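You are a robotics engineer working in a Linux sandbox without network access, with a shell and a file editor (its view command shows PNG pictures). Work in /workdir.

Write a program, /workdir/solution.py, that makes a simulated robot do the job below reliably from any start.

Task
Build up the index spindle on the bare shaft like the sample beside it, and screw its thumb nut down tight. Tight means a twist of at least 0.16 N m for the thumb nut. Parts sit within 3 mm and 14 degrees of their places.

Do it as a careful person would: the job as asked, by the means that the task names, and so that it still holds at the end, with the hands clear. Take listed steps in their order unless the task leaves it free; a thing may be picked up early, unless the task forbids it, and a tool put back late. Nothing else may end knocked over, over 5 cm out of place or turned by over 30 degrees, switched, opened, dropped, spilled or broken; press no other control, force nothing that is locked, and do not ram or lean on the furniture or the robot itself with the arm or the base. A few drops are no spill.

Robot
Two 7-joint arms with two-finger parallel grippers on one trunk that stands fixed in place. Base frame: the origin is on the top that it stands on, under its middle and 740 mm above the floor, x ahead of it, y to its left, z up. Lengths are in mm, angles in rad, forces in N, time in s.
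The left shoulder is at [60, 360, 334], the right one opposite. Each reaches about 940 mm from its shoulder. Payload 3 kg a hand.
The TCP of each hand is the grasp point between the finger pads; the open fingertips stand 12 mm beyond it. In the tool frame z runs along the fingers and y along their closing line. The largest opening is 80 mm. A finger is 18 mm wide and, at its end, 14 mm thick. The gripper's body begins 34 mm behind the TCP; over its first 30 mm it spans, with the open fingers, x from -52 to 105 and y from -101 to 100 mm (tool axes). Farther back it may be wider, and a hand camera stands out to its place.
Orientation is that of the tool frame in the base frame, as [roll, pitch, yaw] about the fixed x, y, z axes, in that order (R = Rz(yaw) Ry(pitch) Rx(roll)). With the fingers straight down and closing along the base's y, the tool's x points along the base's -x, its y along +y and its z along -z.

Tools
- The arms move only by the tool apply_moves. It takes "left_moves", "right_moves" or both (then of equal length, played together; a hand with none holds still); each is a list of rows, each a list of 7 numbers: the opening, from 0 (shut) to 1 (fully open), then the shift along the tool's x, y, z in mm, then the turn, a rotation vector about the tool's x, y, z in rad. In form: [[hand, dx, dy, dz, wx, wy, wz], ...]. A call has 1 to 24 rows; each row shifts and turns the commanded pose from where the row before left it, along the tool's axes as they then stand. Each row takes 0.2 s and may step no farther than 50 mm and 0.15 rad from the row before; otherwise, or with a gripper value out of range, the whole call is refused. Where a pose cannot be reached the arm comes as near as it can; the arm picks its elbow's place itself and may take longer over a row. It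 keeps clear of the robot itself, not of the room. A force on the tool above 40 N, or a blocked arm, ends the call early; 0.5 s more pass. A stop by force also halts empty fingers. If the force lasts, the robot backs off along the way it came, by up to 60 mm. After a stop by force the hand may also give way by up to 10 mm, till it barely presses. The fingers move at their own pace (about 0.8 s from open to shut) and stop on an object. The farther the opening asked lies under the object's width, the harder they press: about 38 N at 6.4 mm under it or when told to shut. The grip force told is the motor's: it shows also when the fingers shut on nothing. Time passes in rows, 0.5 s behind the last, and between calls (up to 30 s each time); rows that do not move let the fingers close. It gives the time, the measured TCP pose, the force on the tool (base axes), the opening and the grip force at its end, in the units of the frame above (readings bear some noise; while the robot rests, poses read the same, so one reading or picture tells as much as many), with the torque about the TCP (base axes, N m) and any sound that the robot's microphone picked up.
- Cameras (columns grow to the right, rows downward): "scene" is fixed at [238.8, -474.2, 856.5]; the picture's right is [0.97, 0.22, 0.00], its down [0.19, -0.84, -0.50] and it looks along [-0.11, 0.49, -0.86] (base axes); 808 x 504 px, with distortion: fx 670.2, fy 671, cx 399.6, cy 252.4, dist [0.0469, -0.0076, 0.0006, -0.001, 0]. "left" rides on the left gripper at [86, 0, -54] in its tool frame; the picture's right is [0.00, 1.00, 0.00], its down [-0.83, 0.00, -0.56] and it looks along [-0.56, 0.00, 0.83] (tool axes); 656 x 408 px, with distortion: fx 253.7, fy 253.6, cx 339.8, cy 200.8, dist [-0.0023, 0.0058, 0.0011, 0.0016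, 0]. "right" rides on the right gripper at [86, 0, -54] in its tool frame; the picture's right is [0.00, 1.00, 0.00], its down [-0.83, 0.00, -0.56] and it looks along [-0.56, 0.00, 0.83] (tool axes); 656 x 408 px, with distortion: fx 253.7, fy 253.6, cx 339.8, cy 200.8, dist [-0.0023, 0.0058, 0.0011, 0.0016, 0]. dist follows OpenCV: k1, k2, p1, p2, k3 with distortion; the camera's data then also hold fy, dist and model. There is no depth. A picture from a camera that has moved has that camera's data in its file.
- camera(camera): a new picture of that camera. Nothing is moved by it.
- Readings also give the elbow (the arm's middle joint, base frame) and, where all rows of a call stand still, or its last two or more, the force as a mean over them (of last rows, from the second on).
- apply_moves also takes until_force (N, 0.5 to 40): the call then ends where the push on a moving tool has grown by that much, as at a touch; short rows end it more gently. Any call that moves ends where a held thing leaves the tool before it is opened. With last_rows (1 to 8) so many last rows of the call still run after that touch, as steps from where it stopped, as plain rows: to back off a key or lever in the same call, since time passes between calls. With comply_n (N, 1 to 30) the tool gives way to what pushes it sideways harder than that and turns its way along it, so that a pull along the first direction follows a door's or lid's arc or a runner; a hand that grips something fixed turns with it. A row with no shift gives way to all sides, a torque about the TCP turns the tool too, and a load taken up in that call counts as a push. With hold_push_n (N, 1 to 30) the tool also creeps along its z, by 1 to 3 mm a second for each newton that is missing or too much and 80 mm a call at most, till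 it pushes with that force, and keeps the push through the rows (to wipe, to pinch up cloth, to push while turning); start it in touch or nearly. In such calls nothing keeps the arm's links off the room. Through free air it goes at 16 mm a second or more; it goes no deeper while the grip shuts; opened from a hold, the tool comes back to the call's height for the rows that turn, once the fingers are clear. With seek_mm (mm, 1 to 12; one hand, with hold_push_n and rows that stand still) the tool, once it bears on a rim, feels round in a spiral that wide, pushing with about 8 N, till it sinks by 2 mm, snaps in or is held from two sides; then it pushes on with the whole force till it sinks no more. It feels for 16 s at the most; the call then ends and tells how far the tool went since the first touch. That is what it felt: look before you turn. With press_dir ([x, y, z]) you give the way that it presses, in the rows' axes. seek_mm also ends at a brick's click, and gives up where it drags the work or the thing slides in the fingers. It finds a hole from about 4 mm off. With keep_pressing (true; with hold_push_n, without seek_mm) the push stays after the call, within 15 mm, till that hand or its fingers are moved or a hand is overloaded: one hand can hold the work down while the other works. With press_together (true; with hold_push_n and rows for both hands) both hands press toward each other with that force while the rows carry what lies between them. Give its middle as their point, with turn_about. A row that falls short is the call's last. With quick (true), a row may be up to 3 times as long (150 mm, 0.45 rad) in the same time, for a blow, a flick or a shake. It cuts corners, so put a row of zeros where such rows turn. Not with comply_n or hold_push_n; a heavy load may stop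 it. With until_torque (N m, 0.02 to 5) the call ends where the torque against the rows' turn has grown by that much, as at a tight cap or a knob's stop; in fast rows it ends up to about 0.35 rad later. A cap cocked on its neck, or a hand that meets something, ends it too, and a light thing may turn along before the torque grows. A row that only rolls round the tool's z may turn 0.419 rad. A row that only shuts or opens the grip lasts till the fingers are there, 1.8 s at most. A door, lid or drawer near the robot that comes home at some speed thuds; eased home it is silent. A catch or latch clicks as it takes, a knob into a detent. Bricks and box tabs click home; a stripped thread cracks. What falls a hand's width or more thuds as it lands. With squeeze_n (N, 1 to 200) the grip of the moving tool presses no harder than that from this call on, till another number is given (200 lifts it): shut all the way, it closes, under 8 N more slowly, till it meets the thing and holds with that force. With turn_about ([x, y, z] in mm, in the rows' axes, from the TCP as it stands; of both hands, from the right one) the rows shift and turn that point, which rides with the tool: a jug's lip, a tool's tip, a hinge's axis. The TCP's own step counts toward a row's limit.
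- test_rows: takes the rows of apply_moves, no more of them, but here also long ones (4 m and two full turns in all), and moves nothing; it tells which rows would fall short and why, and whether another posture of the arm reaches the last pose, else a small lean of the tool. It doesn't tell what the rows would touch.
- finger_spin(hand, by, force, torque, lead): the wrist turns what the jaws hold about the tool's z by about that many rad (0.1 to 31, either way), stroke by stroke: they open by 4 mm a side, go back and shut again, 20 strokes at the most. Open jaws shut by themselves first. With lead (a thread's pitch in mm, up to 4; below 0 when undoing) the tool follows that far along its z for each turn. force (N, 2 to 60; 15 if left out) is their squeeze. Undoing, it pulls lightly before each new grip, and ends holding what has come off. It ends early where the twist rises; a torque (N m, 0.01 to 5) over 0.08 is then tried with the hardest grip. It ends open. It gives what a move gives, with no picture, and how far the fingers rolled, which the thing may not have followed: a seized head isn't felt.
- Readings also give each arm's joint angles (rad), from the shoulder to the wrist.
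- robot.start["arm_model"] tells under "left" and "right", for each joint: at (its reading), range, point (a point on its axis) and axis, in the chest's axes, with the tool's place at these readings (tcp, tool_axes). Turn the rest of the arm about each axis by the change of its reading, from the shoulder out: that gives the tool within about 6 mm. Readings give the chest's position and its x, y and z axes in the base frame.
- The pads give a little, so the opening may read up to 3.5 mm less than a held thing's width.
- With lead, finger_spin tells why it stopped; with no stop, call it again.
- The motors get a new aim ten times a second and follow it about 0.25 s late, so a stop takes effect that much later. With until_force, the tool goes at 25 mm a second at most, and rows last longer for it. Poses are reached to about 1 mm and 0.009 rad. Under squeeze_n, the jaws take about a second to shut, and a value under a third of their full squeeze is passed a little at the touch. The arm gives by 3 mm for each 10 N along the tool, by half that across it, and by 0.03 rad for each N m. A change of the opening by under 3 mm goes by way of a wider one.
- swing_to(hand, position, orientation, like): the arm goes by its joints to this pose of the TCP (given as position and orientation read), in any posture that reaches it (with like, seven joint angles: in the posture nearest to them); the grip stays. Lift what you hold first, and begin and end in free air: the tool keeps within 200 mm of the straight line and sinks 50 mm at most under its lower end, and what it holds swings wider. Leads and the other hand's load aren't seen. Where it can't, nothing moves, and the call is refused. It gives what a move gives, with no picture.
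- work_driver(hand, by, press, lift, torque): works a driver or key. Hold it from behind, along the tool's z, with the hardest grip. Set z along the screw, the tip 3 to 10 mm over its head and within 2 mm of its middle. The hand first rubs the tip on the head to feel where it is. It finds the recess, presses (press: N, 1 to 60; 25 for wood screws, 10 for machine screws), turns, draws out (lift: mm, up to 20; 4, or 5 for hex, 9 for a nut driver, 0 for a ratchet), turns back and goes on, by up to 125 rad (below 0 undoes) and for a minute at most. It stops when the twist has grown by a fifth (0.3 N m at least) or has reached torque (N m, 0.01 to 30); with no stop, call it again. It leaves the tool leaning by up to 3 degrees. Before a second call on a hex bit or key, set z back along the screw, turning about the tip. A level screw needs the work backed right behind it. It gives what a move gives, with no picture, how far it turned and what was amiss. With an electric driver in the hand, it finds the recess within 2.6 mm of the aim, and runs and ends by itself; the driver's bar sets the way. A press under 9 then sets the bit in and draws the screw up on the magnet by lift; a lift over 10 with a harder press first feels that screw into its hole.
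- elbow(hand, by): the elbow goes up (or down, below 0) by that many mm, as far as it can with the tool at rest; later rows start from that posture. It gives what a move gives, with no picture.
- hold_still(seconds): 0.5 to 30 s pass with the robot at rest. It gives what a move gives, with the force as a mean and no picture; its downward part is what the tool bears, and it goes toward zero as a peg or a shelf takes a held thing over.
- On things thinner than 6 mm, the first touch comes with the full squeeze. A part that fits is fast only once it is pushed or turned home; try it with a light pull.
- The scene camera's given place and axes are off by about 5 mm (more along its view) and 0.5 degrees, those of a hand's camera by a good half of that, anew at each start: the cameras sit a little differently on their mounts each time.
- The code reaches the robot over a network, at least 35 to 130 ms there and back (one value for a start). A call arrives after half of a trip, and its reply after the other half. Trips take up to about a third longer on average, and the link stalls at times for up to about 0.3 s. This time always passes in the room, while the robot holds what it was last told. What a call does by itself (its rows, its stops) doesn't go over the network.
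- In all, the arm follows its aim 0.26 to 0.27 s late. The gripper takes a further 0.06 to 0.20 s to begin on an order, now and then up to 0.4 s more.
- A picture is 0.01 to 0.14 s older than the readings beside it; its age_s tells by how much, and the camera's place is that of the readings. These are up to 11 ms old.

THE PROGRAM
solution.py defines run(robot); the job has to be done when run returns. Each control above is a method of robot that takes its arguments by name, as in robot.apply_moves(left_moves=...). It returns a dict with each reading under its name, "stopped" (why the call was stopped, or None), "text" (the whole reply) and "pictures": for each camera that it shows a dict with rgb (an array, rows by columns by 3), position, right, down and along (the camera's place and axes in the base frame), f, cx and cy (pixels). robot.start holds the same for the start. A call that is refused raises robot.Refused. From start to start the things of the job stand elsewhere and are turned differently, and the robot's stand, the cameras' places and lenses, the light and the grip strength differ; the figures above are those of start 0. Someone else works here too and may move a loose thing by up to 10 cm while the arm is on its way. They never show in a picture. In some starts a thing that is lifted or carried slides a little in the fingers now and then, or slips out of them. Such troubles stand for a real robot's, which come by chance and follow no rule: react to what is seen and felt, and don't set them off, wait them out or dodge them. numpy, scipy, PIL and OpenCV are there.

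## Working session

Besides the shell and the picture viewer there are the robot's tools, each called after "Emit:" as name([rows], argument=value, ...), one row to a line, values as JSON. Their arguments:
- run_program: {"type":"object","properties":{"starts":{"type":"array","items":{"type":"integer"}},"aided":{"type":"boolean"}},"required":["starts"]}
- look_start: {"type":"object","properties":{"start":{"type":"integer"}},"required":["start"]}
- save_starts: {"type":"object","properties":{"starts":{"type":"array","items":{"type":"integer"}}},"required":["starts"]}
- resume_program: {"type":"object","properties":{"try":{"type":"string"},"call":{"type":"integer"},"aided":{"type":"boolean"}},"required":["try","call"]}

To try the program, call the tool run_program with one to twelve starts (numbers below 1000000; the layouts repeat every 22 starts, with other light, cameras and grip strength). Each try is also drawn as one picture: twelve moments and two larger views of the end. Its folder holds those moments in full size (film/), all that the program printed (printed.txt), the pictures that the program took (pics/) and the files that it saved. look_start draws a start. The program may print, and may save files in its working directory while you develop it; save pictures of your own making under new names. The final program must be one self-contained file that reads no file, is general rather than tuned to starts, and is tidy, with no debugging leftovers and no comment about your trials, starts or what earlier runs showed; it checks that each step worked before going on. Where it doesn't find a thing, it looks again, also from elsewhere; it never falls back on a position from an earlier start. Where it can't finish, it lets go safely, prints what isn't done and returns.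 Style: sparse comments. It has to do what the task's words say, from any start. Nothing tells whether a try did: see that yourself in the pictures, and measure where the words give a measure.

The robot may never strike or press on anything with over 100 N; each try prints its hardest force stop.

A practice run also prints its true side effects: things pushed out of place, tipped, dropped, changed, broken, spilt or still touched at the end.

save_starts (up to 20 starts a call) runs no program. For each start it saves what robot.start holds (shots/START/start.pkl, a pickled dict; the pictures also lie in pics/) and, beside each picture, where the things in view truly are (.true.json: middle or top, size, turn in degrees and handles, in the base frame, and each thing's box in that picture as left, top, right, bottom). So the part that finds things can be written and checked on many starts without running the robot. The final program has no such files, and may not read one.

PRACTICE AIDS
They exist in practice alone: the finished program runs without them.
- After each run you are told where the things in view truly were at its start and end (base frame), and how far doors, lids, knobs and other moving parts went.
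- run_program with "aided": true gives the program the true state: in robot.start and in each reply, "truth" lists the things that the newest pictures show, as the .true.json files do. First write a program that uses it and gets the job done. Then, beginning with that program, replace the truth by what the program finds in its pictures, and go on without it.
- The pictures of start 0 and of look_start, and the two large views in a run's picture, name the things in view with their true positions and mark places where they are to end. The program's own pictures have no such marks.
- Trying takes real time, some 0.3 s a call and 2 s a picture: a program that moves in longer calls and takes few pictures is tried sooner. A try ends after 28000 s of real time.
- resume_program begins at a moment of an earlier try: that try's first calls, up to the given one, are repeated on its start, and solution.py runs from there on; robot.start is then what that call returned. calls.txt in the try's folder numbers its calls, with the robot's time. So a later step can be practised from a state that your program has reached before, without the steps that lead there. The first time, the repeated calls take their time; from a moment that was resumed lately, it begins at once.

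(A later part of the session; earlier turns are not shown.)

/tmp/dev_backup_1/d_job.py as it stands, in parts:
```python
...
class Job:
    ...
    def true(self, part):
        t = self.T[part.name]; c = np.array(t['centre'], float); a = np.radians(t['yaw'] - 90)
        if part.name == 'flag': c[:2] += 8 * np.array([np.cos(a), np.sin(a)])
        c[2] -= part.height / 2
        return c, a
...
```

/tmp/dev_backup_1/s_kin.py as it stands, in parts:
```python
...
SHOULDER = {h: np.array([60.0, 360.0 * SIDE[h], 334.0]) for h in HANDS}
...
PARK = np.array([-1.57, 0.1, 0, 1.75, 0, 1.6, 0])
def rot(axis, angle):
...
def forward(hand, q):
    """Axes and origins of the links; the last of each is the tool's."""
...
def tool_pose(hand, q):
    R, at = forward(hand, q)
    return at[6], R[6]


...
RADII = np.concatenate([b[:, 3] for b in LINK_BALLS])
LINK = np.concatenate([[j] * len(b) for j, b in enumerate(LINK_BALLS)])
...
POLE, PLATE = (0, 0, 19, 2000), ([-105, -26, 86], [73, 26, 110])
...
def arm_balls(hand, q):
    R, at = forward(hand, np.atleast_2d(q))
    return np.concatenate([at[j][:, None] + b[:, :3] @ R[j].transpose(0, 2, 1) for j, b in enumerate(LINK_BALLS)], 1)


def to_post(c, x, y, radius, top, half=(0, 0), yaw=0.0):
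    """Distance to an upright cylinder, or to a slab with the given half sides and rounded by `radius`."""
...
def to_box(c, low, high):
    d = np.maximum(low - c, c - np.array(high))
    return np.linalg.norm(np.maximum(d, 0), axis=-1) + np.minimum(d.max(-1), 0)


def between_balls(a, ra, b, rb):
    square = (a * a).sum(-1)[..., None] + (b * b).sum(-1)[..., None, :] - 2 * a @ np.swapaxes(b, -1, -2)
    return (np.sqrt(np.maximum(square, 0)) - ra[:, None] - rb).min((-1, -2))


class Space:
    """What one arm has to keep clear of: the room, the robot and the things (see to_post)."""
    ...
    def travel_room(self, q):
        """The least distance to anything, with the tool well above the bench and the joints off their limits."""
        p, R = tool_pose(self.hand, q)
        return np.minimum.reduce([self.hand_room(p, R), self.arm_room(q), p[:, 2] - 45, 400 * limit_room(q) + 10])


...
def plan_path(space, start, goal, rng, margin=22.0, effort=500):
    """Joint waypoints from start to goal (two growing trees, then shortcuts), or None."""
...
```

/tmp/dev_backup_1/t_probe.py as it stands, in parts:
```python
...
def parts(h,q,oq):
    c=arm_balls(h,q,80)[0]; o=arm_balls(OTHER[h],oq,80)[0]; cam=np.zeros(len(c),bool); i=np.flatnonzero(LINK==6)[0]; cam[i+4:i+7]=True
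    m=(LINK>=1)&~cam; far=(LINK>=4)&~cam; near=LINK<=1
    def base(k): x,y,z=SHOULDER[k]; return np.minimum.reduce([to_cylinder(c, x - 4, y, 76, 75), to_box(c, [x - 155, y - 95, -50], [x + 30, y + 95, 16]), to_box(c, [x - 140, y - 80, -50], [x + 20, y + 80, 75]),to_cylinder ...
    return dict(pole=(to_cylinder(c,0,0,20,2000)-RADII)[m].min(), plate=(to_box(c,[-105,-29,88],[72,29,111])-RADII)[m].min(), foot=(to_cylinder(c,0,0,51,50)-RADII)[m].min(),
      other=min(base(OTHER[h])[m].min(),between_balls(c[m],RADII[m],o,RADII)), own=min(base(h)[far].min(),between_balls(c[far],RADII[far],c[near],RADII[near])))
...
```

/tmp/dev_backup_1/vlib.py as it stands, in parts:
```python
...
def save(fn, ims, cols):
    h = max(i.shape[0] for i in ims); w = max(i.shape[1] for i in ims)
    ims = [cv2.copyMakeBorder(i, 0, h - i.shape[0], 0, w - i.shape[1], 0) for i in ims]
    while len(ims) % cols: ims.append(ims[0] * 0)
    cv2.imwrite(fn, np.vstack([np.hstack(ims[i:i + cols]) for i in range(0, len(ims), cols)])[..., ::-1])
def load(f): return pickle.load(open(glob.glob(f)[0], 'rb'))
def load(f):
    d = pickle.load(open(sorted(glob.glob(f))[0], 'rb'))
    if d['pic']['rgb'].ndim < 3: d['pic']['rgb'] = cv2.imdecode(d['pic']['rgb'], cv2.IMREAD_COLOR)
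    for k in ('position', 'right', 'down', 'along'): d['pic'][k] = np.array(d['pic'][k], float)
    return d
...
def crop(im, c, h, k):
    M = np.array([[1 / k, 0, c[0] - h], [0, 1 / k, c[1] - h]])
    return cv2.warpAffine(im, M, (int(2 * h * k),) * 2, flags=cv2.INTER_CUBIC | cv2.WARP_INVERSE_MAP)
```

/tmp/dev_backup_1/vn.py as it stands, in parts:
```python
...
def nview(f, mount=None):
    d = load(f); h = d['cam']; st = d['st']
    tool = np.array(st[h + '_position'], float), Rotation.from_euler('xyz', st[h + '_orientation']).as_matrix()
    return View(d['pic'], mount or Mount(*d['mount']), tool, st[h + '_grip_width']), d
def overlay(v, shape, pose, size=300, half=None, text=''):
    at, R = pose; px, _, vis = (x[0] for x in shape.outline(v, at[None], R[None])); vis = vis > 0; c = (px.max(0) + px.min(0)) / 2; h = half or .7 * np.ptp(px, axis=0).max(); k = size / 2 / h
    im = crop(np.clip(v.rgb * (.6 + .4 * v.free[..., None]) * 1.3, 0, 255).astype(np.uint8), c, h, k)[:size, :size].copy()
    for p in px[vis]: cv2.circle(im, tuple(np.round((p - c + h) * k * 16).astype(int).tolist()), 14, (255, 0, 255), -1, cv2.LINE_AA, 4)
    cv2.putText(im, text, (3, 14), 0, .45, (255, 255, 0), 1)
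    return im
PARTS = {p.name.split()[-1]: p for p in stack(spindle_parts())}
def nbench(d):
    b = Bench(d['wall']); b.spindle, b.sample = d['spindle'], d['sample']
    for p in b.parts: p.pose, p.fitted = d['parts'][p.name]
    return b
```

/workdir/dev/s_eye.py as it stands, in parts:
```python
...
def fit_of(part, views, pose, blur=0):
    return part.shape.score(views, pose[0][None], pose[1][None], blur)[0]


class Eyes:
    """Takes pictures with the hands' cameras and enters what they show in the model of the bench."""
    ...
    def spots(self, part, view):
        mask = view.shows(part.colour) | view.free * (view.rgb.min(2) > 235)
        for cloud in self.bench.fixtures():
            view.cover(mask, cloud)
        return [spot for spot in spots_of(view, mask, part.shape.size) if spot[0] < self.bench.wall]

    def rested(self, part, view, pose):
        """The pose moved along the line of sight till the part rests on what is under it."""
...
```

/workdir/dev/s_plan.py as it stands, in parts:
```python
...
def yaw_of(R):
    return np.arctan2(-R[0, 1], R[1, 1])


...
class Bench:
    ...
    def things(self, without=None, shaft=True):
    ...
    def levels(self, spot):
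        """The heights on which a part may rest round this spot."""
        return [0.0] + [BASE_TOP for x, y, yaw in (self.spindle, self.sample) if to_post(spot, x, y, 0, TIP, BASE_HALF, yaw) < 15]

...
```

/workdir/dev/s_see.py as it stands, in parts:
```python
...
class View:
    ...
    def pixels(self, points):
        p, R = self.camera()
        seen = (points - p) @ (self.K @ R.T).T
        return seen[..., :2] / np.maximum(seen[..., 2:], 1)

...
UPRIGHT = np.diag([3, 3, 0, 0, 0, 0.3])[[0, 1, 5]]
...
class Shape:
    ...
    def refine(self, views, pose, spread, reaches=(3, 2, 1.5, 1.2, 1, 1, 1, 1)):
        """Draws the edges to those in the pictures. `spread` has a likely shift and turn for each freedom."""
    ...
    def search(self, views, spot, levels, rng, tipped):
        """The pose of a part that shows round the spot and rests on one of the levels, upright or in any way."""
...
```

Emit:
run_program(starts=[5,6,20,15,14,19], aided=true)

```text
start 5: the program ran to its end; ended at 670 s after 281 calls; force stops 0; side effects: none; picture: runs/025_start5/film.png
truly, at the start (base frame, mm): toothed pulley middle [310.0, -59.0, 10.0], turned 65.0 degrees; slotted disc middle [112.0, -129.0, 7.0], turned -115.0 degrees; shaft spacer middle [162.0, 255.0, 7.0], turned 71.0 degrees; sensor flag middle [-2.0, 180.0, 7.0], turned 135.0 degrees; thumb nut middle [30.0, -165.0, 7.0], turned -174.0 degrees; spindle base middle [155.0, 0.0, 56.0], turned -90.0 degrees
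truly, at the end (base frame, mm): toothed pulley middle [152.0, 3.0, 46.0], turned -95.0 degrees; slotted disc middle [152.0, 3.0, 63.0], turned -95.0 degrees; shaft spacer middle [152.0, 3.0, 77.0], turned 145.0 degrees; sensor flag middle [160.0, 3.0, 90.0], turned -92.0 degrees; thumb nut middle [152.0, 3.0, 105.0], turned -93.0 degrees; spindle base middle [152.0, 3.0, 56.0], turned -95.0 degrees
52 survey [154.7   0. ] 180.0 [254.6 259.8] 448.0 pdsft missing []
209  thread disc True tries 2
660  twists True [0.16, 0.21, 0.23, 0.27, 0.23, 0.27] grip 35.0
665 TIGHT [151.9   3.2  97.2] t0 y176 err [-0.1  0.2 -0.8] y-0 T0
The spindle is built and its thumb nut is tight.

start 6: the program ran to its end; ended at 377 s after 197 calls; force stops 0; side effects: none; picture: runs/025_start6/film.png
truly, at the start (base frame, mm): toothed pulley middle [128.0, -78.0, 10.0], turned 15.0 degrees; slotted disc middle [261.0, 2.0, 7.0], turned -18.0 degrees; shaft spacer middle [15.0, 212.0, 7.0], turned -134.0 degrees; sensor flag middle [78.0, 214.0, 7.0], turned -102.0 degrees; thumb nut middle [54.0, -192.0, 7.0], turned 73.0 degrees; spindle base middle [155.0, 100.0, 56.0], turned -90.0 degrees
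truly, at the end (base frame, mm): toothed pulley middle [155.0, 100.0, 46.0], turned -88.0 degrees; slotted disc middle [155.0, 100.0, 63.0], turned -90.0 degrees; shaft spacer middle [155.0, 100.0, 77.0], turned -174.0 degrees; sensor flag middle [163.0, 100.0, 90.0], turned -89.0 degrees; thumb nut middle [54.0, -192.0, 7.0], turned 73.0 degrees; spindle base middle [155.0, 100.0, 56.0], turned -90.0 degrees
47 survey [154.8 100. ] 180.0 [255.  359.9] 446.0 pdsft missing []
357  TRAVEL FAILED right [-0.08, 0.54, 1.4, 2.44, -0.81, 0.77, 0.3] [-1.57, 0.1, 0.0, 1.75, 0.0, 1.6, 0.0]
Stopped: the right arm didn't get out of the way.
Not done: the thumb nut isn't on the shaft, the thumb nut isn't tight.

start 20: the program ran to its end; ended at 694 s after 297 calls; force stops 0; side effects: none; picture: runs/025_start20/film.png
truly, at the start (base frame, mm): toothed pulley middle [120.0, -210.0, 10.0], turned -8.0 degrees; slotted disc middle [179.0, -86.0, 7.0], turned -10.0 degrees; shaft spacer middle [68.0, 67.0, 7.0], turned -48.0 degrees; sensor flag middle [235.0, -2.0, 7.0], turned 128.0 degrees; thumb nut middle [158.0, 218.0, 7.0], turned 11.0 degrees; spindle base middle [155.0, 100.0, 56.0], turned -90.0 degrees
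truly, at the end (base frame, mm): toothed pulley middle [155.0, 100.0, 46.0], turned -91.0 degrees; slotted disc middle [155.0, 100.0, 63.0], turned -90.0 degrees; shaft spacer middle [155.0, 100.0, 77.0], turned -130.0 degrees; sensor flag middle [163.0, 100.0, 90.0], turned -91.0 degrees; thumb nut middle [155.0, 100.0, 105.0], turned 21.0 degrees; spindle base middle [155.0, 100.0, 56.0], turned -90.0 degrees
47 survey [154.7  99.9] 180.0 [254.8 359.6] 446.0 pdsft missing []
263  moved disc [179. -86.   0.] [147.2 -28.    0. ] t0 y-104 err [0.2 0.  0. ] y0 T0
685  twists True [0.18, 0.19, 0.23, 0.24, 0.26, 0.29] grip 28.6
689 TIGHT [155.  100.3  96.9] t0 y180 err [ 0.   0.3 -1.1] y-0 T0
The spindle is built and its thumb nut is tight.

start 15: the program ran to its end; ended at 715 s after 296 calls; force stops 0; side effects: none; picture: runs/025_start15/film.png
truly, at the start (base frame, mm): toothed pulley middle [248.0, -106.0, 10.0], turned 121.0 degrees; slotted disc middle [202.0, -258.0, 7.0], turned 169.0 degrees; shaft spacer middle [-2.0, 205.0, 7.0], turned -86.0 degrees; sensor flag middle [159.0, 198.0, 7.0], turned 129.0 degrees; thumb nut middle [283.0, 14.0, 7.0], turned -164.0 degrees; spindle base middle [155.0, 100.0, 56.0], turned -90.0 degrees
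truly, at the end (base frame, mm): toothed pulley middle [155.0, 101.0, 46.0], turned -90.0 degrees; slotted disc middle [155.0, 101.0, 63.0], turned -90.0 degrees; shaft spacer middle [155.0, 101.0, 77.0], turned -87.0 degrees; sensor flag middle [163.0, 100.0, 90.0], turned -91.0 degrees; thumb nut middle [155.0, 100.0, 105.0], turned -158.0 degrees; spindle base middle [155.0, 100.0, 56.0], turned -91.0 degrees
48 survey [154.9  99.8] 180.0 [255.1 359.7] 448.0 pdsft missing []
422  thread spacer True tries 2
705  twists True [0.19, 0.13, 0.2, 0.27, 0.27, 0.26] grip 33.1
710 TIGHT [154.4  99.8  96.7] t0 y179 err [-0.6 -0.2 -1.3] y0 T0
The spindle is built and its thumb nut is tight.

start 14: the program ran to its end; ended at 966 s after 400 calls; force stops 0; side effects: none; picture: runs/025_start14/film.png
truly, at the start (base frame, mm): toothed pulley middle [36.0, 140.0, 10.0], turned 62.0 degrees; slotted disc middle [283.0, -147.0, 7.0], turned 66.0 degrees; shaft spacer middle [55.0, 204.0, 7.0], turned 51.0 degrees; sensor flag middle [228.0, 176.0, 7.0], turned -144.0 degrees; thumb nut middle [193.0, -103.0, 7.0], turned -13.0 degrees; spindle base middle [155.0, 50.0, 56.0], turned -90.0 degrees
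truly, at the end (base frame, mm): toothed pulley middle [141.0, 56.0, 46.0], turned -122.0 degrees; slotted disc middle [141.0, 56.0, 63.0], turned -122.0 degrees; shaft spacer middle [141.0, 56.0, 77.0], turned -96.0 degrees; sensor flag middle [148.0, 52.0, 90.0], turned -121.0 degrees; thumb nut middle [141.0, 56.0, 105.0], turned -26.0 degrees; spindle base middle [141.0, 56.0, 56.0], turned -121.0 degrees
55 survey [154.9  49.9] 180.0 [254.7 309.8] 446.0 pdsft missing []
97  moved pulley [ 35.8 140.5   0. ] [ 22.9 138.5   6.5] t20 y143 err [-13.1  -1.5   6.5] y171 T0
113  moved pulley [ 22.9 138.5   6.5] [ 35.5 140.4   0. ] t0 y-28 err [-0.5  0.4  0. ] y0 T0
173  SLIPPED at [281.4   1.4  35.1] 0.0
179  FIND pulley 1 views [291.3  -0.6   0. ] t0 y62 err [ 0.3 -0.6  0. ] y2 T0
199  SLIPPED at [290.5  -1.6  68.2] 14.0
206  FIND pulley 1 views [294.6   1.1   0. ] t0 y61 err [-0.4  0.1  0. ] y-0 T0
340  SLIPPED at [ 291.7 -136.3  145.9] 0.0
346  FIND disc 1 views [ 292.4 -135.2   -0. ] t0 y-25 err [-0.6 -0.2 -0. ] y-1 T0
373  SLIPPED at [264.6 -79.7 144.7] 0.1
380  FIND disc 1 views [ 285.6 -112.7   -0. ] t0 y-38 err [-0.4  0.3 -0. ] y-0 T0
411  slid [0.1 0.  5.8] [158.   52.1 119. ] t1 y-177 err [ 0.   0.1 -1. ] y1 T1
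508  SLIPPED at [281.1   1.2  47.4] 0.0
517  FIND spacer 1 views [277.5  -2.7   0. ] t0 y-93 err [-0.5 -0.7 -7. ] y0 T180
657  slid [0.1 0.  4.1] [156.   48.6 122.3] t1 y-66 err [ 0.  -0.4  0.3] y0 T0
935  FIND thumb nut 1 views [208.8 289.7  10.9] t65 y82 err [ 67.8 233.7 -87.1] y-0 T0
935  NO PLAN [208.8 289.7  10.9] t65 y82 err [ 67.8 233.7 -87.1] y-0 T0
956  FIND thumb nut 3 views [206.  323.7  12.1] t73 y-85 err [ 65.  267.7 -85.9] y0 T0
956  NO PLAN [206.  323.7  12.1] t73 y-85 err [ 65.  267.7 -85.9] y0 T0
Stopped: the thumb nut lies where neither hand can take it.
Not done: the thumb nut isn't on the shaft, the thumb nut isn't tight.

start 19: the program ran to its end; ended at 720 s after 300 calls; force stops 0; side effects: none; picture: runs/025_start19/film.png
truly, at the start (base frame, mm): toothed pulley middle [22.0, 126.0, 10.0], turned 70.0 degrees; slotted disc middle [112.0, -46.0, 7.0], turned -48.0 degrees; shaft spacer middle [258.0, 17.0, 7.0], turned -73.0 degrees; sensor flag middle [200.0, -49.0, 7.0], turned 175.0 degrees; thumb nut middle [69.0, -213.0, 7.0], turned 54.0 degrees; spindle base middle [155.0, 100.0, 56.0], turned -90.0 degrees
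truly, at the end (base frame, mm): toothed pulley middle [156.0, 99.0, 46.0], turned -91.0 degrees; slotted disc middle [156.0, 99.0, 63.0], turned -91.0 degrees; shaft spacer middle [156.0, 98.0, 77.0], turned 5.0 degrees; sensor flag middle [164.0, 98.0, 90.0], turned -93.0 degrees; thumb nut middle [156.0, 99.0, 105.0], turned 57.0 degrees; spindle base middle [156.0, 99.0, 56.0], turned -92.0 degrees
52 survey [154.6  99.8] 180.0 [254.5 359.4] 448.0 pdsft missing []
710  twists True [0.13, 0.19, 0.21, 0.23, 0.26, 0.23, 0.27] grip 19.8
715 TIGHT [156.2  98.7  97.1] t0 y178 err [ 0.2 -0.3 -0.9] y-0 T0
The spindle is built and its thumb nut is tight.
```

```bash
cd /workdir/runs; tail -32 025_start14/trace.txt | cut -c1-330; echo; tail -12 025_start6/trace.txt | cut -c1-250; tail -12 025_start6/calls.txt
```

```text
934.7 look 55 find left [158.4  55.8 191.6]
934.7    rec thumb nut 0.00 [  27.8 -280.9   19.7] t138 y-50 err [-113.2 -336.9  -78.3] y0 T0
934.7    rec thumb nut 0.71 [208.6 330.4  10.9] t65 y94 err [ 67.6 274.4 -87.1] y-0 T0
934.7    rec thumb nut 0.73 [208.8 289.7  10.9] t65 y82 err [ 67.8 233.7 -87.1] y-0 T0
934.7    rec thumb nut 0.00 [-38.5 279.    9.1] t55 y116 err [-179.5  223.   -88.9] y-0 T0
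934.7   notice thumb nut True [208.8 289.7  10.9] t65 y82 err [ 67.8 233.7 -87.1] y-0 T0
934.7 plan thumb nut [208.8 289.7  10.9] t65 y82 err [ 67.8 233.7 -87.1] y-0 T0 None 2s
942.4 look 56 find left [172.3  55.8 191.3]
942.4    rec thumb nut 0.00 [-10.4 289.3  19.4] t126 y159 err [-151.4  233.3  -78.6] y-0 T0
942.4    rec thumb nut 0.00 [ 12.9 268.9   9.2] t56 y46 err [-128.1  212.9  -88.8] y0 T0
942.4    rec thumb nut 0.00 [  27.6 -280.8   19.6] t138 y-144 err [-113.4 -336.8  -78.4] y-0 T0
942.4    rec thumb nut 0.00 [  59.9 -274.6    0. ] t0 y-95 err [ -81.1 -330.6  -98. ] y0 T0
942.4   notice thumb nut False None true [141.  56.  98.] t0
942.4   on shaft thumb nut False None true [141.  56.  98.] t0 
942.4 REFUSED swing_to it found no way there; nothing moved
942.4 REFUSED swing_to it found no way there; nothing moved
942.4 REFUSED swing_to it found no way there; nothing moved
948.1 REFUSED swing_to it found no way there; nothing moved
950.4 look 57 find left [112.3  72.6 137.2]
950.4    rec thumb nut 0.37 [216.  275.4  19.7] t133 y-4 err [ 75.  219.4 -78.3] y0 T0
950.4    rec thumb nut 0.44 [262.8 -31.9   9.1] t55 y31 err [121.8 -87.9 -88.9] y0 T0
950.4    rec thumb nut 0.43 [278.8  -3.9   9.2] t55 y73 err [137.8 -59.9 -88.8] y-0 T0
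950.4    rec thumb nut 0.00 [  28.  -282.4   18.7] t154 y152 err [-113.  -338.4  -79.3] y-0 T0
950.4   notice thumb nut False None true [141.  56.  98.] t0
950.4   on shaft thumb nut False None true [141.  56.  98.] t0 
956.2 look 58 find left [194.5  81.5 171.6]
956.2    rec thumb nut 0.38 [130.9  16.3  11.2] t67 y141 err [-10.1 -39.7 -86.8] y-0 T0
956.2    rec thumb nut 0.00 [121.7  50.   13.3] t84 y-102 err [-19.3  -6.  -84.7] y0 T0
956.2    rec thumb nut 0.77 [206.  323.7  12.1] t73 y-85 err [ 65.  267.7 -85.9] y0 T0
956.2    rec thumb nut 0.74 [206.  288.2  12.2] t73 y18 err [ 65.  232.2 -85.8] y0 T0
956.2   notice thumb nut True [206.  323.7  12.1] t73 y-85 err [ 65.  267.7 -85.9] y0 T0
956.2 plan thumb nut [206.  323.7  12.1] t73 y-85 err [ 65.  267.7 -85.9] y0 T0 None 2s

331.8 look 31 take right [282.6  81.4  15.8]
331.8  take [283.6  82.2   0. ] t0 y128 err [ 0.5 -0.1  0. ] y-0 T0 w 23.0
337.8 look 32 deliver right [156.2 100.  142.5]
337.8   in hand [156.1 101.3 126.7] t0 y179 err [0.1 0.3 0.7] y-1 T0
337.8   spindle True 2 [154.64, 100.18] 180.0 [155.0, 100.0, 56.0] -90.0
345.0    carry True {'until_force': 8} [154.6  99.4 103.1] short [-0.1  0.5 -0.7] F [ 1.7 -2.6  1.3] [0.0, -0.02, -0.03]
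345.8    carry True {'until_force': 10} [155.3  99.4 101.1] short [0.7 0.  0.3] F [-1.1 -4.   2.2] [-0.03, 0.03, -0.03]
350.1 look 33 inspect right [156.1 101.7 157.3]
350.1   spindle True 2 [154.98, 99.96] 179.9 [155.0, 100.0, 56.0] -90.0
350.1   on shaft flag True [155.   99.9  83.2] t0 y-180 err [-0.   0.   0.2] y-1 T0 0.71
350.1 FITTED flag [155.   99.9  83.2] t0 y-180 err [-0.   0.   0.2] y-1 T0
350.1 plan thumb nut [  54.2 -192.1   -0. ] t0 y16 err [ 0.2 -0.1 -0. ] y0 T0 left m19 p0.00 stage 4s
186 345.0 s apply_moves
187 345.8 s apply_moves
188 347.1 s apply_moves
189 348.1 s apply_moves
190 349.0 s apply_moves
191 350.1 s hold_still
192 350.1 s camera
193 356.7 s apply_moves
194 373.8 s apply_moves
195 374.8 s apply_moves
196 375.6 s apply_moves
197 376.5 s apply_moves
```

```bash
cd /workdir/runs; for s in 5 15 19 20 14; do echo "== $s"; grep -A40 "FITTED thumb" 025_start$s/trace.txt | grep "spin\|spindle\|on shaft" | cut -c1-260 | head -12; done
```

```text
== 5
527.8  spin [154.2   0.7 117.6] 14.992 6 [-0.41, 0.7, 1.52, 2.71, -1.14, 0.79, -1.74] [0.02, 0.04, 0.03] 14.992 | strokes: 6
590.8  spin [154.    1.2 115.8] 14.155 8 [-0.42, 0.87, 1.52, 2.7, -1.28, 0.94, -3.23] [0.02, 0.01, 0.0] 14.155 | strokes: 8
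590.8 finger_spin stopped: the twist at the wrist rose to the torque asked for sound: None
638.8  spin [151.8   3.3 116. ] 8.116 5 [-0.41, 0.56, 1.53, 2.74, -1.03, 0.67, -1.23] [-0.01, -0.04, -0.01] 8.116 | strokes: 5 | stopped: the twist at the wrist rose to the torque asked for
643.0   spindle True 3 [151.85, 3.18] 175.4 [152.0, 3.0, 56.0] -95.0
643.0   on shaft thumb nut True [151.8   3.2  97.2] t0 y174 err [-0.2  0.2 -0.8] y-0 T0 0.94
665.2   spindle True 3 [151.89, 3.23] 175.4 [152.0, 3.0, 56.0] -95.0
665.2   on shaft thumb nut True [151.9   3.2  97.2] t0 y176 err [-0.1  0.2 -0.8] y-0 T0 0.96
== 15
570.3  spin [154.9  99.9 114.7] 14.992 8 [0.56, 0.26, 0.76, 2.5, -0.39, 0.48, -0.3] [0.01, 0.01, -0.02] 14.992 | strokes: 8
633.6  spin [154.9 100.  111. ] 14.992 7 [0.49, 0.29, 0.81, 2.5, -0.46, 0.46, -0.95] [0.02, -0.03, -0.02] 14.992 | strokes: 7
633.6 finger_spin stopped: the twist at the wrist rose to the torque asked for sound: None
681.3  spin [155.1 100.1 108.3] 7.522 7 [0.55, 0.28, 0.75, 2.51, -0.43, 0.43, -0.73] [0.01, 0.03, 0.01] 7.522 | strokes: 7 | stopped: the twist at the wrist rose to the torque asked for
685.7   spindle True 3 [155.15, 99.57] 179.9 [155.0, 100.0, 56.0] -90.0
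685.7   on shaft thumb nut True [155.1  99.6  96.9] t0 y180 err [ 0.1 -0.4 -1.1] y0 T0 0.89
710.0   spindle True 3 [154.41, 99.85] 179.4 [155.0, 100.0, 56.0] -91.0
710.0   on shaft thumb nut True [154.4  99.8  96.7] t0 y179 err [-0.6 -0.2 -1.3] y0 T0 0.89
== 19
570.5  spin [155.2  99.9 116.8] 14.992 8 [0.58, 0.25, 0.74, 2.5, -0.35, 0.48, -0.15] [0.05, -0.01, -0.02] 14.992 | strokes: 8
630.4  spin [155.3  99.8 114.1] 14.678 7 [1.0, 0.19, 0.35, 2.51, -0.18, 0.45, 1.82] [-0.02, 0.0, 0.01] 14.678 | strokes: 7
630.4 finger_spin stopped: the twist at the wrist rose to the torque asked for sound: None
685.5  spin [154.9 100.  111.7] 7.243 7 [0.54, 0.27, 0.77, 2.5, -0.43, 0.47, -0.83] [0.0, 0.0, 0.01] 7.243 | strokes: 7 | stopped: the twist at the wrist rose to the torque asked for
690.0   spindle True 3 [154.74, 99.7] 180.2 [155.0, 100.0, 56.0] -90.0
690.0   on shaft thumb nut True [154.7  99.7  97. ] t0 y179 err [-0.3 -0.3 -1. ] y-0 T0 0.81
715.0   spindle True 3 [156.17, 98.66] 177.9 [156.0, 99.0, 56.0] -92.0
715.0   on shaft thumb nut True [156.2  98.7  97.1] t0 y178 err [ 0.2 -0.3 -0.9] y-0 T0 0.82
== 20
546.3  spin [155.  100.2 118.1] 12.217 9 [0.77, 0.21, 0.57, 2.5, -0.24, 0.48, 1.72] [0.02, -0.06, 0.01] 12.217 | strokes: 9
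609.3  spin [155.1 100.1 115.8] 14.992 6 [0.82, 0.21, 0.52, 2.49, -0.22, 0.49, 1.01] [0.03, 0.03, -0.03] 14.992 | strokes: 6
609.3 finger_spin stopped: the twist at the wrist rose to the torque asked for sound: None
657.8  spin [155.3 100.1 113.3] 9.442 5 [0.8, 0.22, 0.53, 2.49, -0.21, 0.48, 0.7] [0.02, 0.0, -0.03] 9.442 | strokes: 5 | stopped: the twist at the wrist rose to the torque asked for
662.0   spindle True 3 [155.12, 100.13] 180.0 [155.0, 100.0, 56.0] -90.0
662.0   on shaft thumb nut True [155.1 100.1  97.3] t0 y180 err [ 0.1  0.1 -0.7] y-0 T0 0.89
689.4   spindle True 2 [155.02, 100.27] 179.8 [155.0, 100.0, 56.0] -90.0
689.4   on shaft thumb nut True [155.  100.3  96.9] t0 y180 err [ 0.   0.3 -1.1] y-0 T0 0.86
== 14
675.6 finger_spin stopped: the arm was blocked (arm near the robot's body); the commanded pose is now the measured one sound: None
706.4  spin [148.4  51.7 119.4] 6.458 3 [-0.7, 0.56, 1.73, 2.88, -0.99, 0.65, -2.34] [0.0, -0.02, 0.03] stopped: the arm was blocked (arm near the robot's body); the commanded pose is now the measured one | fingers rolled: 6.458 | strokes: 3
706.4 finger_spin stopped: the arm was blocked (arm near the robot's body); the commanded pose is now the measured one sound: None
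761.3  spin [150.2  50.8 118.1] 12.217 5 [-0.62, 1.14, 1.58, 2.82, -1.38, 1.18, -1.78] [0.0, 0.01, -0.03] stopped: the arm was blocked (arm near the robot's body); the commanded pose is now the measured one | fingers rolled: 12.217 | strokes: 5
761.3 finger_spin stopped: the arm was blocked; the commanded pose is now the measured one sound: None
826.1  spin [149.   52.2 116.4] 7.679 7 [-0.61, 1.18, 1.57, 2.83, -1.42, 1.21, -3.16] [0.01, -0.01, 0.01] stopped: the arm was blocked; the commanded pose is now the measured one | fingers rolled: 7.679 | strokes: 7
831.1   spindle True 3 [150.14, 51.39] 168.8 [150.0, 51.0, 56.0] -101.0
831.1   on shaft thumb nut True [150.1  51.4  99.6] t0 y170 err [ 0.1  0.4 -0.4] y-0 T0 0.82
841.0 finger_spin stopped: the arm was blocked; the commanded pose is now the measured one sound: None
892.3  spin [140.2  57.1 114.4] 8.238 6 [-0.65, 0.67, 1.64, 2.87, -1.04, 0.73, -1.66] [0.16, 0.08, 0.04] stopped: the arm was blocked; the commanded pose is now the measured one | fingers rolled: 8.238 | strokes: 6
892.3 finger_spin stopped: the twist at the wrist rose to the torque asked for sound: None
927.2  spin [142.7  55.8 113.1] 2.845 4 [-0.94, 0.27, 2.06, 2.94, -0.44, 0.43, 1.4] [0.01, 0.01, 0.02] fingers rolled: 2.845 | strokes: 4 | stopped: the twist at the wrist rose to the torque asked for
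```

```bash
cd /workdir/dev; cat > t_sp.py <<'EOF'
from t_plan import *
def terms(h,q):
    c=arm_balls(h,np.array(q))[0]; out={}
    for j in range(1,7):
        m=LINK==j
        out[j]=(round(float((to_post(c[m],*POLE)-RADII[m]).min())), round(float((to_box(c[m],*PLATE)-RADII[m]).min())))
    far,near=LINK>=4,LINK<=1
    col=min((to_post(c[far],x,y,58,z)-RADII[far]).min() for x,y,z in SHOULDER.values())
    p,R=tool_pose(h,np.array(q))
    return p.round(), 'yaw %.2f'%yaw_of(R), 'elbow',forward(h,np.array(q))[1][2].round(), out, 'col %.0f self %.0f'%(col, between_balls(c[far],RADII[far],c[near],RADII[near]))
for h,q in [('left',[-0.7, 0.56, 1.73, 2.88, -0.99, 0.65, -2.34]),('left',[-0.62, 1.14, 1.58, 2.82, -1.38, 1.18, -1.78]),('left',[-0.61, 1.18, 1.57, 2.83, -1.42, 1.21, -3.16]),('left',[-0.65, 0.67, 1.64, 2.87, -1.04, 0.73, -1.66]),('left',[-0.94, 0.27, 2.06, 2.94, -0.44, 0.43, 1.4]),
  ('left',[-0.41, 0.7, 1.52, 2.71, -1.14, 0.79, -1.74]),('left',[-0.42, 0.87, 1.52, 2.7, -1.28, 0.94, -3.23]),('right',[0.56, 0.26, 0.76, 2.5, -0.39, 0.48, -0.3]),('right',[1.0, 0.19, 0.35, 2.51, -0.18, 0.45, 1.82])]:
    print(h,q,*terms(h,q))
EOF
python t_sp.py; cd ../runs; grep -h " spin " 024_*/trace.txt 023*/trace.txt 022*/trace.txt | cut -c1-130; grep "look.*inspect" 025_start5/trace.txt | tail -1
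```

```text
left [-0.7, 0.56, 1.73, 2.88, -0.99, 0.65, -2.34] [146.  50. 121.] yaw 1.99 elbow [232. 399. 609.] {1: (339, 395), 2: (344, 562), 3: (262, 409), 4: (163, 217), 5: (92, 161), 6: (31, 44)} col 149 self 79
left [-0.62, 1.14, 1.58, 2.82, -1.38, 1.18, -1.78] [154.  51. 119.] yaw 2.35 elbow [341. 460. 467.] {1: (346, 398), 2: (474, 536), 3: (339, 398), 4: (174, 222), 5: (96, 162), 6: (51, 46)} col 168 self 95
left [-0.61, 1.18, 1.57, 2.83, -1.42, 1.21, -3.16] [148.  52. 117.] yaw 0.94 elbow [347. 460. 454.] {1: (347, 399), 2: (479, 532), 3: (339, 392), 4: (169, 218), 5: (89, 157), 6: (50, 50)} col 164 self 92
left [-0.65, 0.67, 1.64, 2.87, -1.04, 0.73, -1.66] [140.  56. 114.] yaw 2.65 elbow [262. 411. 585.] {1: (345, 397), 2: (371, 559), 3: (283, 407), 4: (169, 214), 5: (97, 156), 6: (60, 45)} col 152 self 81
left [-0.94, 0.27, 2.06, 2.94, -0.44, 0.43, 1.4] [145.  56. 113.] yaw -0.15 elbow [146. 355. 649.] {1: (317, 384), 2: (269, 559), 3: (202, 397), 4: (152, 208), 5: (100, 157), 6: (52, 50)} col 133 self 75
left [-0.41, 0.7, 1.52, 2.71, -1.14, 0.79, -1.74] [155.  -1. 117.] yaw 2.45 elbow [282. 367. 573.] {1: (335, 405), 2: (348, 535), 3: (260, 388), 4: (151, 207), 5: (86, 158), 6: (70, 52)} col 203 self 131
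left [-0.42, 0.87, 1.52, 2.7, -1.28, 0.94, -3.23] [157.   1. 116.] yaw 0.89 elbow [317. 384. 535.] {1: (346, 405), 2: (388, 528), 3: (284, 385), 4: (154, 208), 5: (84, 157), 6: (47, 44)} col 206 self 133
right [0.56, 0.26, 0.76, 2.5, -0.39, 0.48, -0.3] [151.  98. 113.] yaw 1.95 elbow [ 148. -238.  624.] {1: (222, 295), 2: (166, 493), 3: (111, 348), 4: (9, 156), 5: (95, 165), 6: (57, 48)} col 162 self 161
right [1.0, 0.19, 0.35, 2.51, -0.18, 0.45, 1.82] [153.  99. 115.] yaw -0.31 elbow [ 110. -230.  630.] {1: (244, 313), 2: (148, 491), 3: (82, 346), 4: (-4, 157), 5: (84, 167), 6: (72, 56)} col 130 self 175
786.0  spin [154.7  -0.2 116.8] 12.741 9 [0.61, -0.05, 0.72, 2.81, 0.08, 0.37, -1.15] [0.01, -0.01, -0.02] fingers rolled: 12.741 
847.0  spin [155.1  -0.1 114.6] 11.554 8 [0.8, -0.04, 0.52, 2.82, 0.05, 0.35, -3.22] [0.02, 0.01, 0.0] fingers rolled: 11.554 | st
907.8  spin [155.9   0.8 112.9] 12.584 7 [0.79, -0.03, 0.53, 2.82, 0.07, 0.33, -3.23] [-0.01, -0.02, 0.02] fingers rolled: 12.584 
934.7  spin [154.5   0.1 112.4] 0.541 2 [0.81, -0.03, 0.51, 2.82, 0.05, 0.35, -1.77] [0.02, 0.03, 0.01] fingers rolled: 0.541 | st
562.2  spin [155.  100.1 116.8] 12.741 9 [0.43, 0.29, 0.88, 2.48, -0.44, 0.52, -0.27] [0.0, -0.01, 0.02] 12.741 | strokes: 9
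625.6  spin [155.1  99.7 113.9] 14.992 7 [0.45, 0.3, 0.85, 2.48, -0.44, 0.51, -0.98] [-0.02, -0.01, -0.01] 14.992 | strokes: 7
673.3  spin [155.7 100.2 112.3] 9.739 6 [0.35, 0.35, 0.94, 2.47, -0.55, 0.54, -1.57] [0.02, -0.02, -0.01] 9.739 | strokes: 6 | sto
559.8  spin [155.   99.9 115.8] 14.504 7 [0.77, 0.22, 0.57, 2.49, -0.27, 0.48, 1.75] [-0.03, -0.03, 0.05] 14.504 | strokes: 7
620.9  spin [155.2 100.  112.8] 12.584 7 [0.92, 0.21, 0.42, 2.49, -0.2, 0.47, 1.71] [0.01, 0.0, -0.01] 12.584 | strokes: 7
687.7  spin [155.5 100.1 109.2] 10.385 8 [0.44, 0.32, 0.87, 2.47, -0.54, 0.52, -1.25] [-0.05, -0.02, -0.01] 10.385 | strokes: 8 | 
828.5  spin [154.7  99.8 116.9] 12.723 8 [0.7, 0.22, 0.63, 2.5, -0.26, 0.48, 0.63] [-0.02, -0.02, 0.03] 12.723 | strokes: 8
893.2  spin [155.1 100.  113.8] 14.992 6 [0.67, 0.24, 0.65, 2.49, -0.3, 0.48, -0.04] [-0.02, 0.0, 0.0] 14.992 | strokes: 6
942.0  spin [154.9  99.8 112.3] 9.582 6 [0.56, 0.27, 0.76, 2.49, -0.38, 0.49, -0.71] [-0.01, -0.02, 0.01] 9.582 | strokes: 6 | sto
665.2 look 43 inspect left [155.1   2.3 157.6]grep: 023*/trace.txt: No such file or directory
grep: 022*/trace.txt: No such file or directory
```

View /workdir/runs/025_start14/film.png

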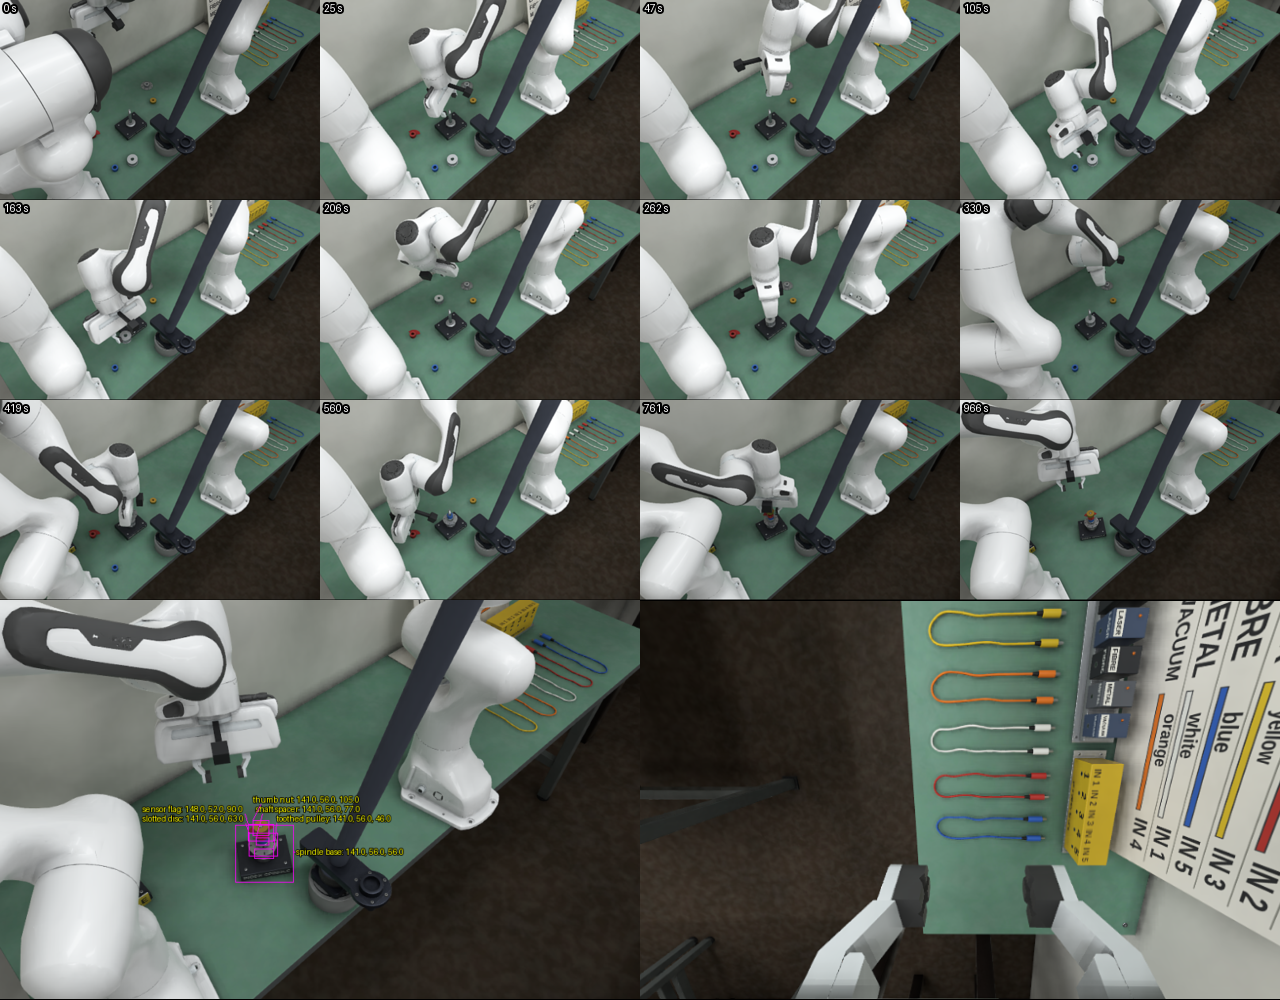

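```bash
cd /workdir/dev; grep -c "spindle False" ../runs/02[45]*/trace.txt; grep -h "spindle" ../runs/02[45]*/trace.txt | awk '{print $3,$4}' | sort | uniq -c; grep "look.*approach" ../runs/025_start14/trace.txt | head -3; cat > v16.py <<'EOF'
from vn import *
ims=[]
for n,at in ((55,(208,310,12)),(58,(208,310,12))):
    v,d=nview(f'../runs/025_start14/p{n:03d}*.pkl'); ims.append(crop(v.rgb.clip(0,255).astype(np.uint8), v.pixels(np.array(at,float)), 60, 3.3))
f=sorted(glob.glob('../runs/025_start14/p*pulley_approach.pkl'))[0]; v,d=nview(f); p=PARTS['pulley']; at,a=true(d,'pulley')
ims.append(overlay(v,p.shape,(at,rot(2,a)),400,70)); print(f, fit_of(p,[v],p.shape.refine([v],(at,rot(2,a)),UPRIGHT)))
b=nbench(d); E=Eyes(None,b); p=b.parts[0]
for spot in E.spots(p,v):
  for k in range(3):
    u=p.shape.search([v],spot,b.levels(spot),b.rng,False); t=p.shape.search([v],spot,b.levels(spot),b.rng,True); r=E.rested(p,v,t)
    print(spot,u[0],'%.0f'%fit_of(p,[v],u),t[0],'%.2f %.0f'%(t[1][2,2],fit_of(p,[v],t)),r[0],'%.0f'%fit_of(p,[v],r))
save('/tmp/a.png', ims, 3)
EOF
OMP_NUM_THREADS=1 python v16.py
cat > t_path.py <<'EOF'
from vn import *
d=load('../runs/025_start6/p033*.pkl'); b=nbench(d); q=np.array([-0.08, 0.54, 1.4, 2.44, -0.81, 0.77, 0.3])
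sp=Space('right',np.array(d['st']['left_joint angles']),b.wall,b.things(),40.)
print(sp.travel_room(np.array([q,PARK])), d['st']['left_joint angles'])
for m in (22,15,10):
    out=[]
    for k in range(6):
        t=time.time(); p=plan_path(sp,q,PARK,b.rng,m); out.append((p and len(p), round(time.time()-t,1)))
    print(m,out)
EOF
OMP_NUM_THREADS=1 python t_path.py
```

```text
../runs/024_start18/trace.txt:0
../runs/024_start20/trace.txt:0
../runs/024_start21/trace.txt:0
../runs/024_start3/trace.txt:0
../runs/024_start5/trace.txt:0
../runs/024_start6/trace.txt:0
../runs/025_start14/trace.txt:1
../runs/025_start15/trace.txt:0
../runs/025_start19/trace.txt:0
../runs/025_start20/trace.txt:0
../runs/025_start5/trace.txt:0
../runs/025_start6/trace.txt:0
      1 False 0
     29 True 2
     81 True 3
     14 True 4
97.4 look 10 approach right [ 60.7 140.2  66.6]
113.1 look 11 approach right [ 44.3 141.2  59.7]
148.3 look 12 approach right [ 63.7 139.5  65.4]
../runs/025_start14/p010_pulley_approach.pkl 111.21601236356742
[ 12. 140.   9.] [ 35.55 140.36   0.  ] 114 [ 17.54 138.74  25.93] -0.94 132 [ 22.81 138.5    6.49] 129
[ 12. 140.   9.] [ 35.56 140.36   0.  ] 114 [ 17.48 138.73  25.91] -0.94 132 [ 22.8  138.49   6.48] 129
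[ 12. 140.   9.] [ 35.55 140.36   0.  ] 114 [ 25.71 139.84   8.79] 0.96 35 [ 19.33 138.29   5.47] 46
[ 62. 272.   9.] [ 57.1  285.21   0.  ] 5 [ 75.17 260.95  30.56] -0.90 -23 [ 66.13 259.17   8.47] -20
[ 62. 272.   9.] [ 57.1  285.21   0.  ] 4 [ 76.61 262.16  13.73] 1.00 -5 [ 57.07 285.28   0.  ] -1
[ 62. 272.   9.] [ 71.68 266.49   0.  ] -5 [ 56.41 272.84  22.93] -0.86 12 [ 51.61 259.21   9.87] -13
[-100.  456.    9.] [-97.85 436.2    0.  ] -33 [-69.29 409.2   11.09] 0.06 -7 [-44.36 377.29  19.16] -43
[-100.  456.    9.] [-96.36 438.94   0.  ] -38 [-52.73 421.79  12.17] -0.04 -13 [-46.28 380.46  19.17] -38
[-100.  456.    9.] [-96.21 438.79  -0.  ] -37 [-53.8  422.37  12.04] -0.05 -9 [-45.03 379.87  19.17] -21
[-48. 296.   9.] [-53.33 302.16   0.  ] -32 [-20.47 280.62   9.51] 0.83 12 [-16.7  278.14  10.71] 12
[-48. 296.   9.] [-53.08 301.98   0.  ] -31 [-12.64 275.27  12.05] 0.83 11 [-16.39 277.94  10.71] 11
[-48. 296.   9.] [-53.06 301.97   0.  ] -31 [-17.54 278.66  10.41] 0.83 11 [-16.49 278.01  10.73] 11
[34.47 12.03] [-1.386, 0.101, -0.192, 1.751, 0.017, 1.6, -0.012]
22 [(5, 6.1), (5, 3.3), (None, 16.9), (5, 4.9), (6, 4.8), (5, 15.7)]
15 [(4, 4.0), (5, 7.5), (5, 5.6), (4, 7.4), (3, 9.3), (8, 7.3)]
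10 [(4, 3.8), (5, 9.6), (None, 14.6), (5, 9.9), (4, 2.6), (6, 16.1)]
```

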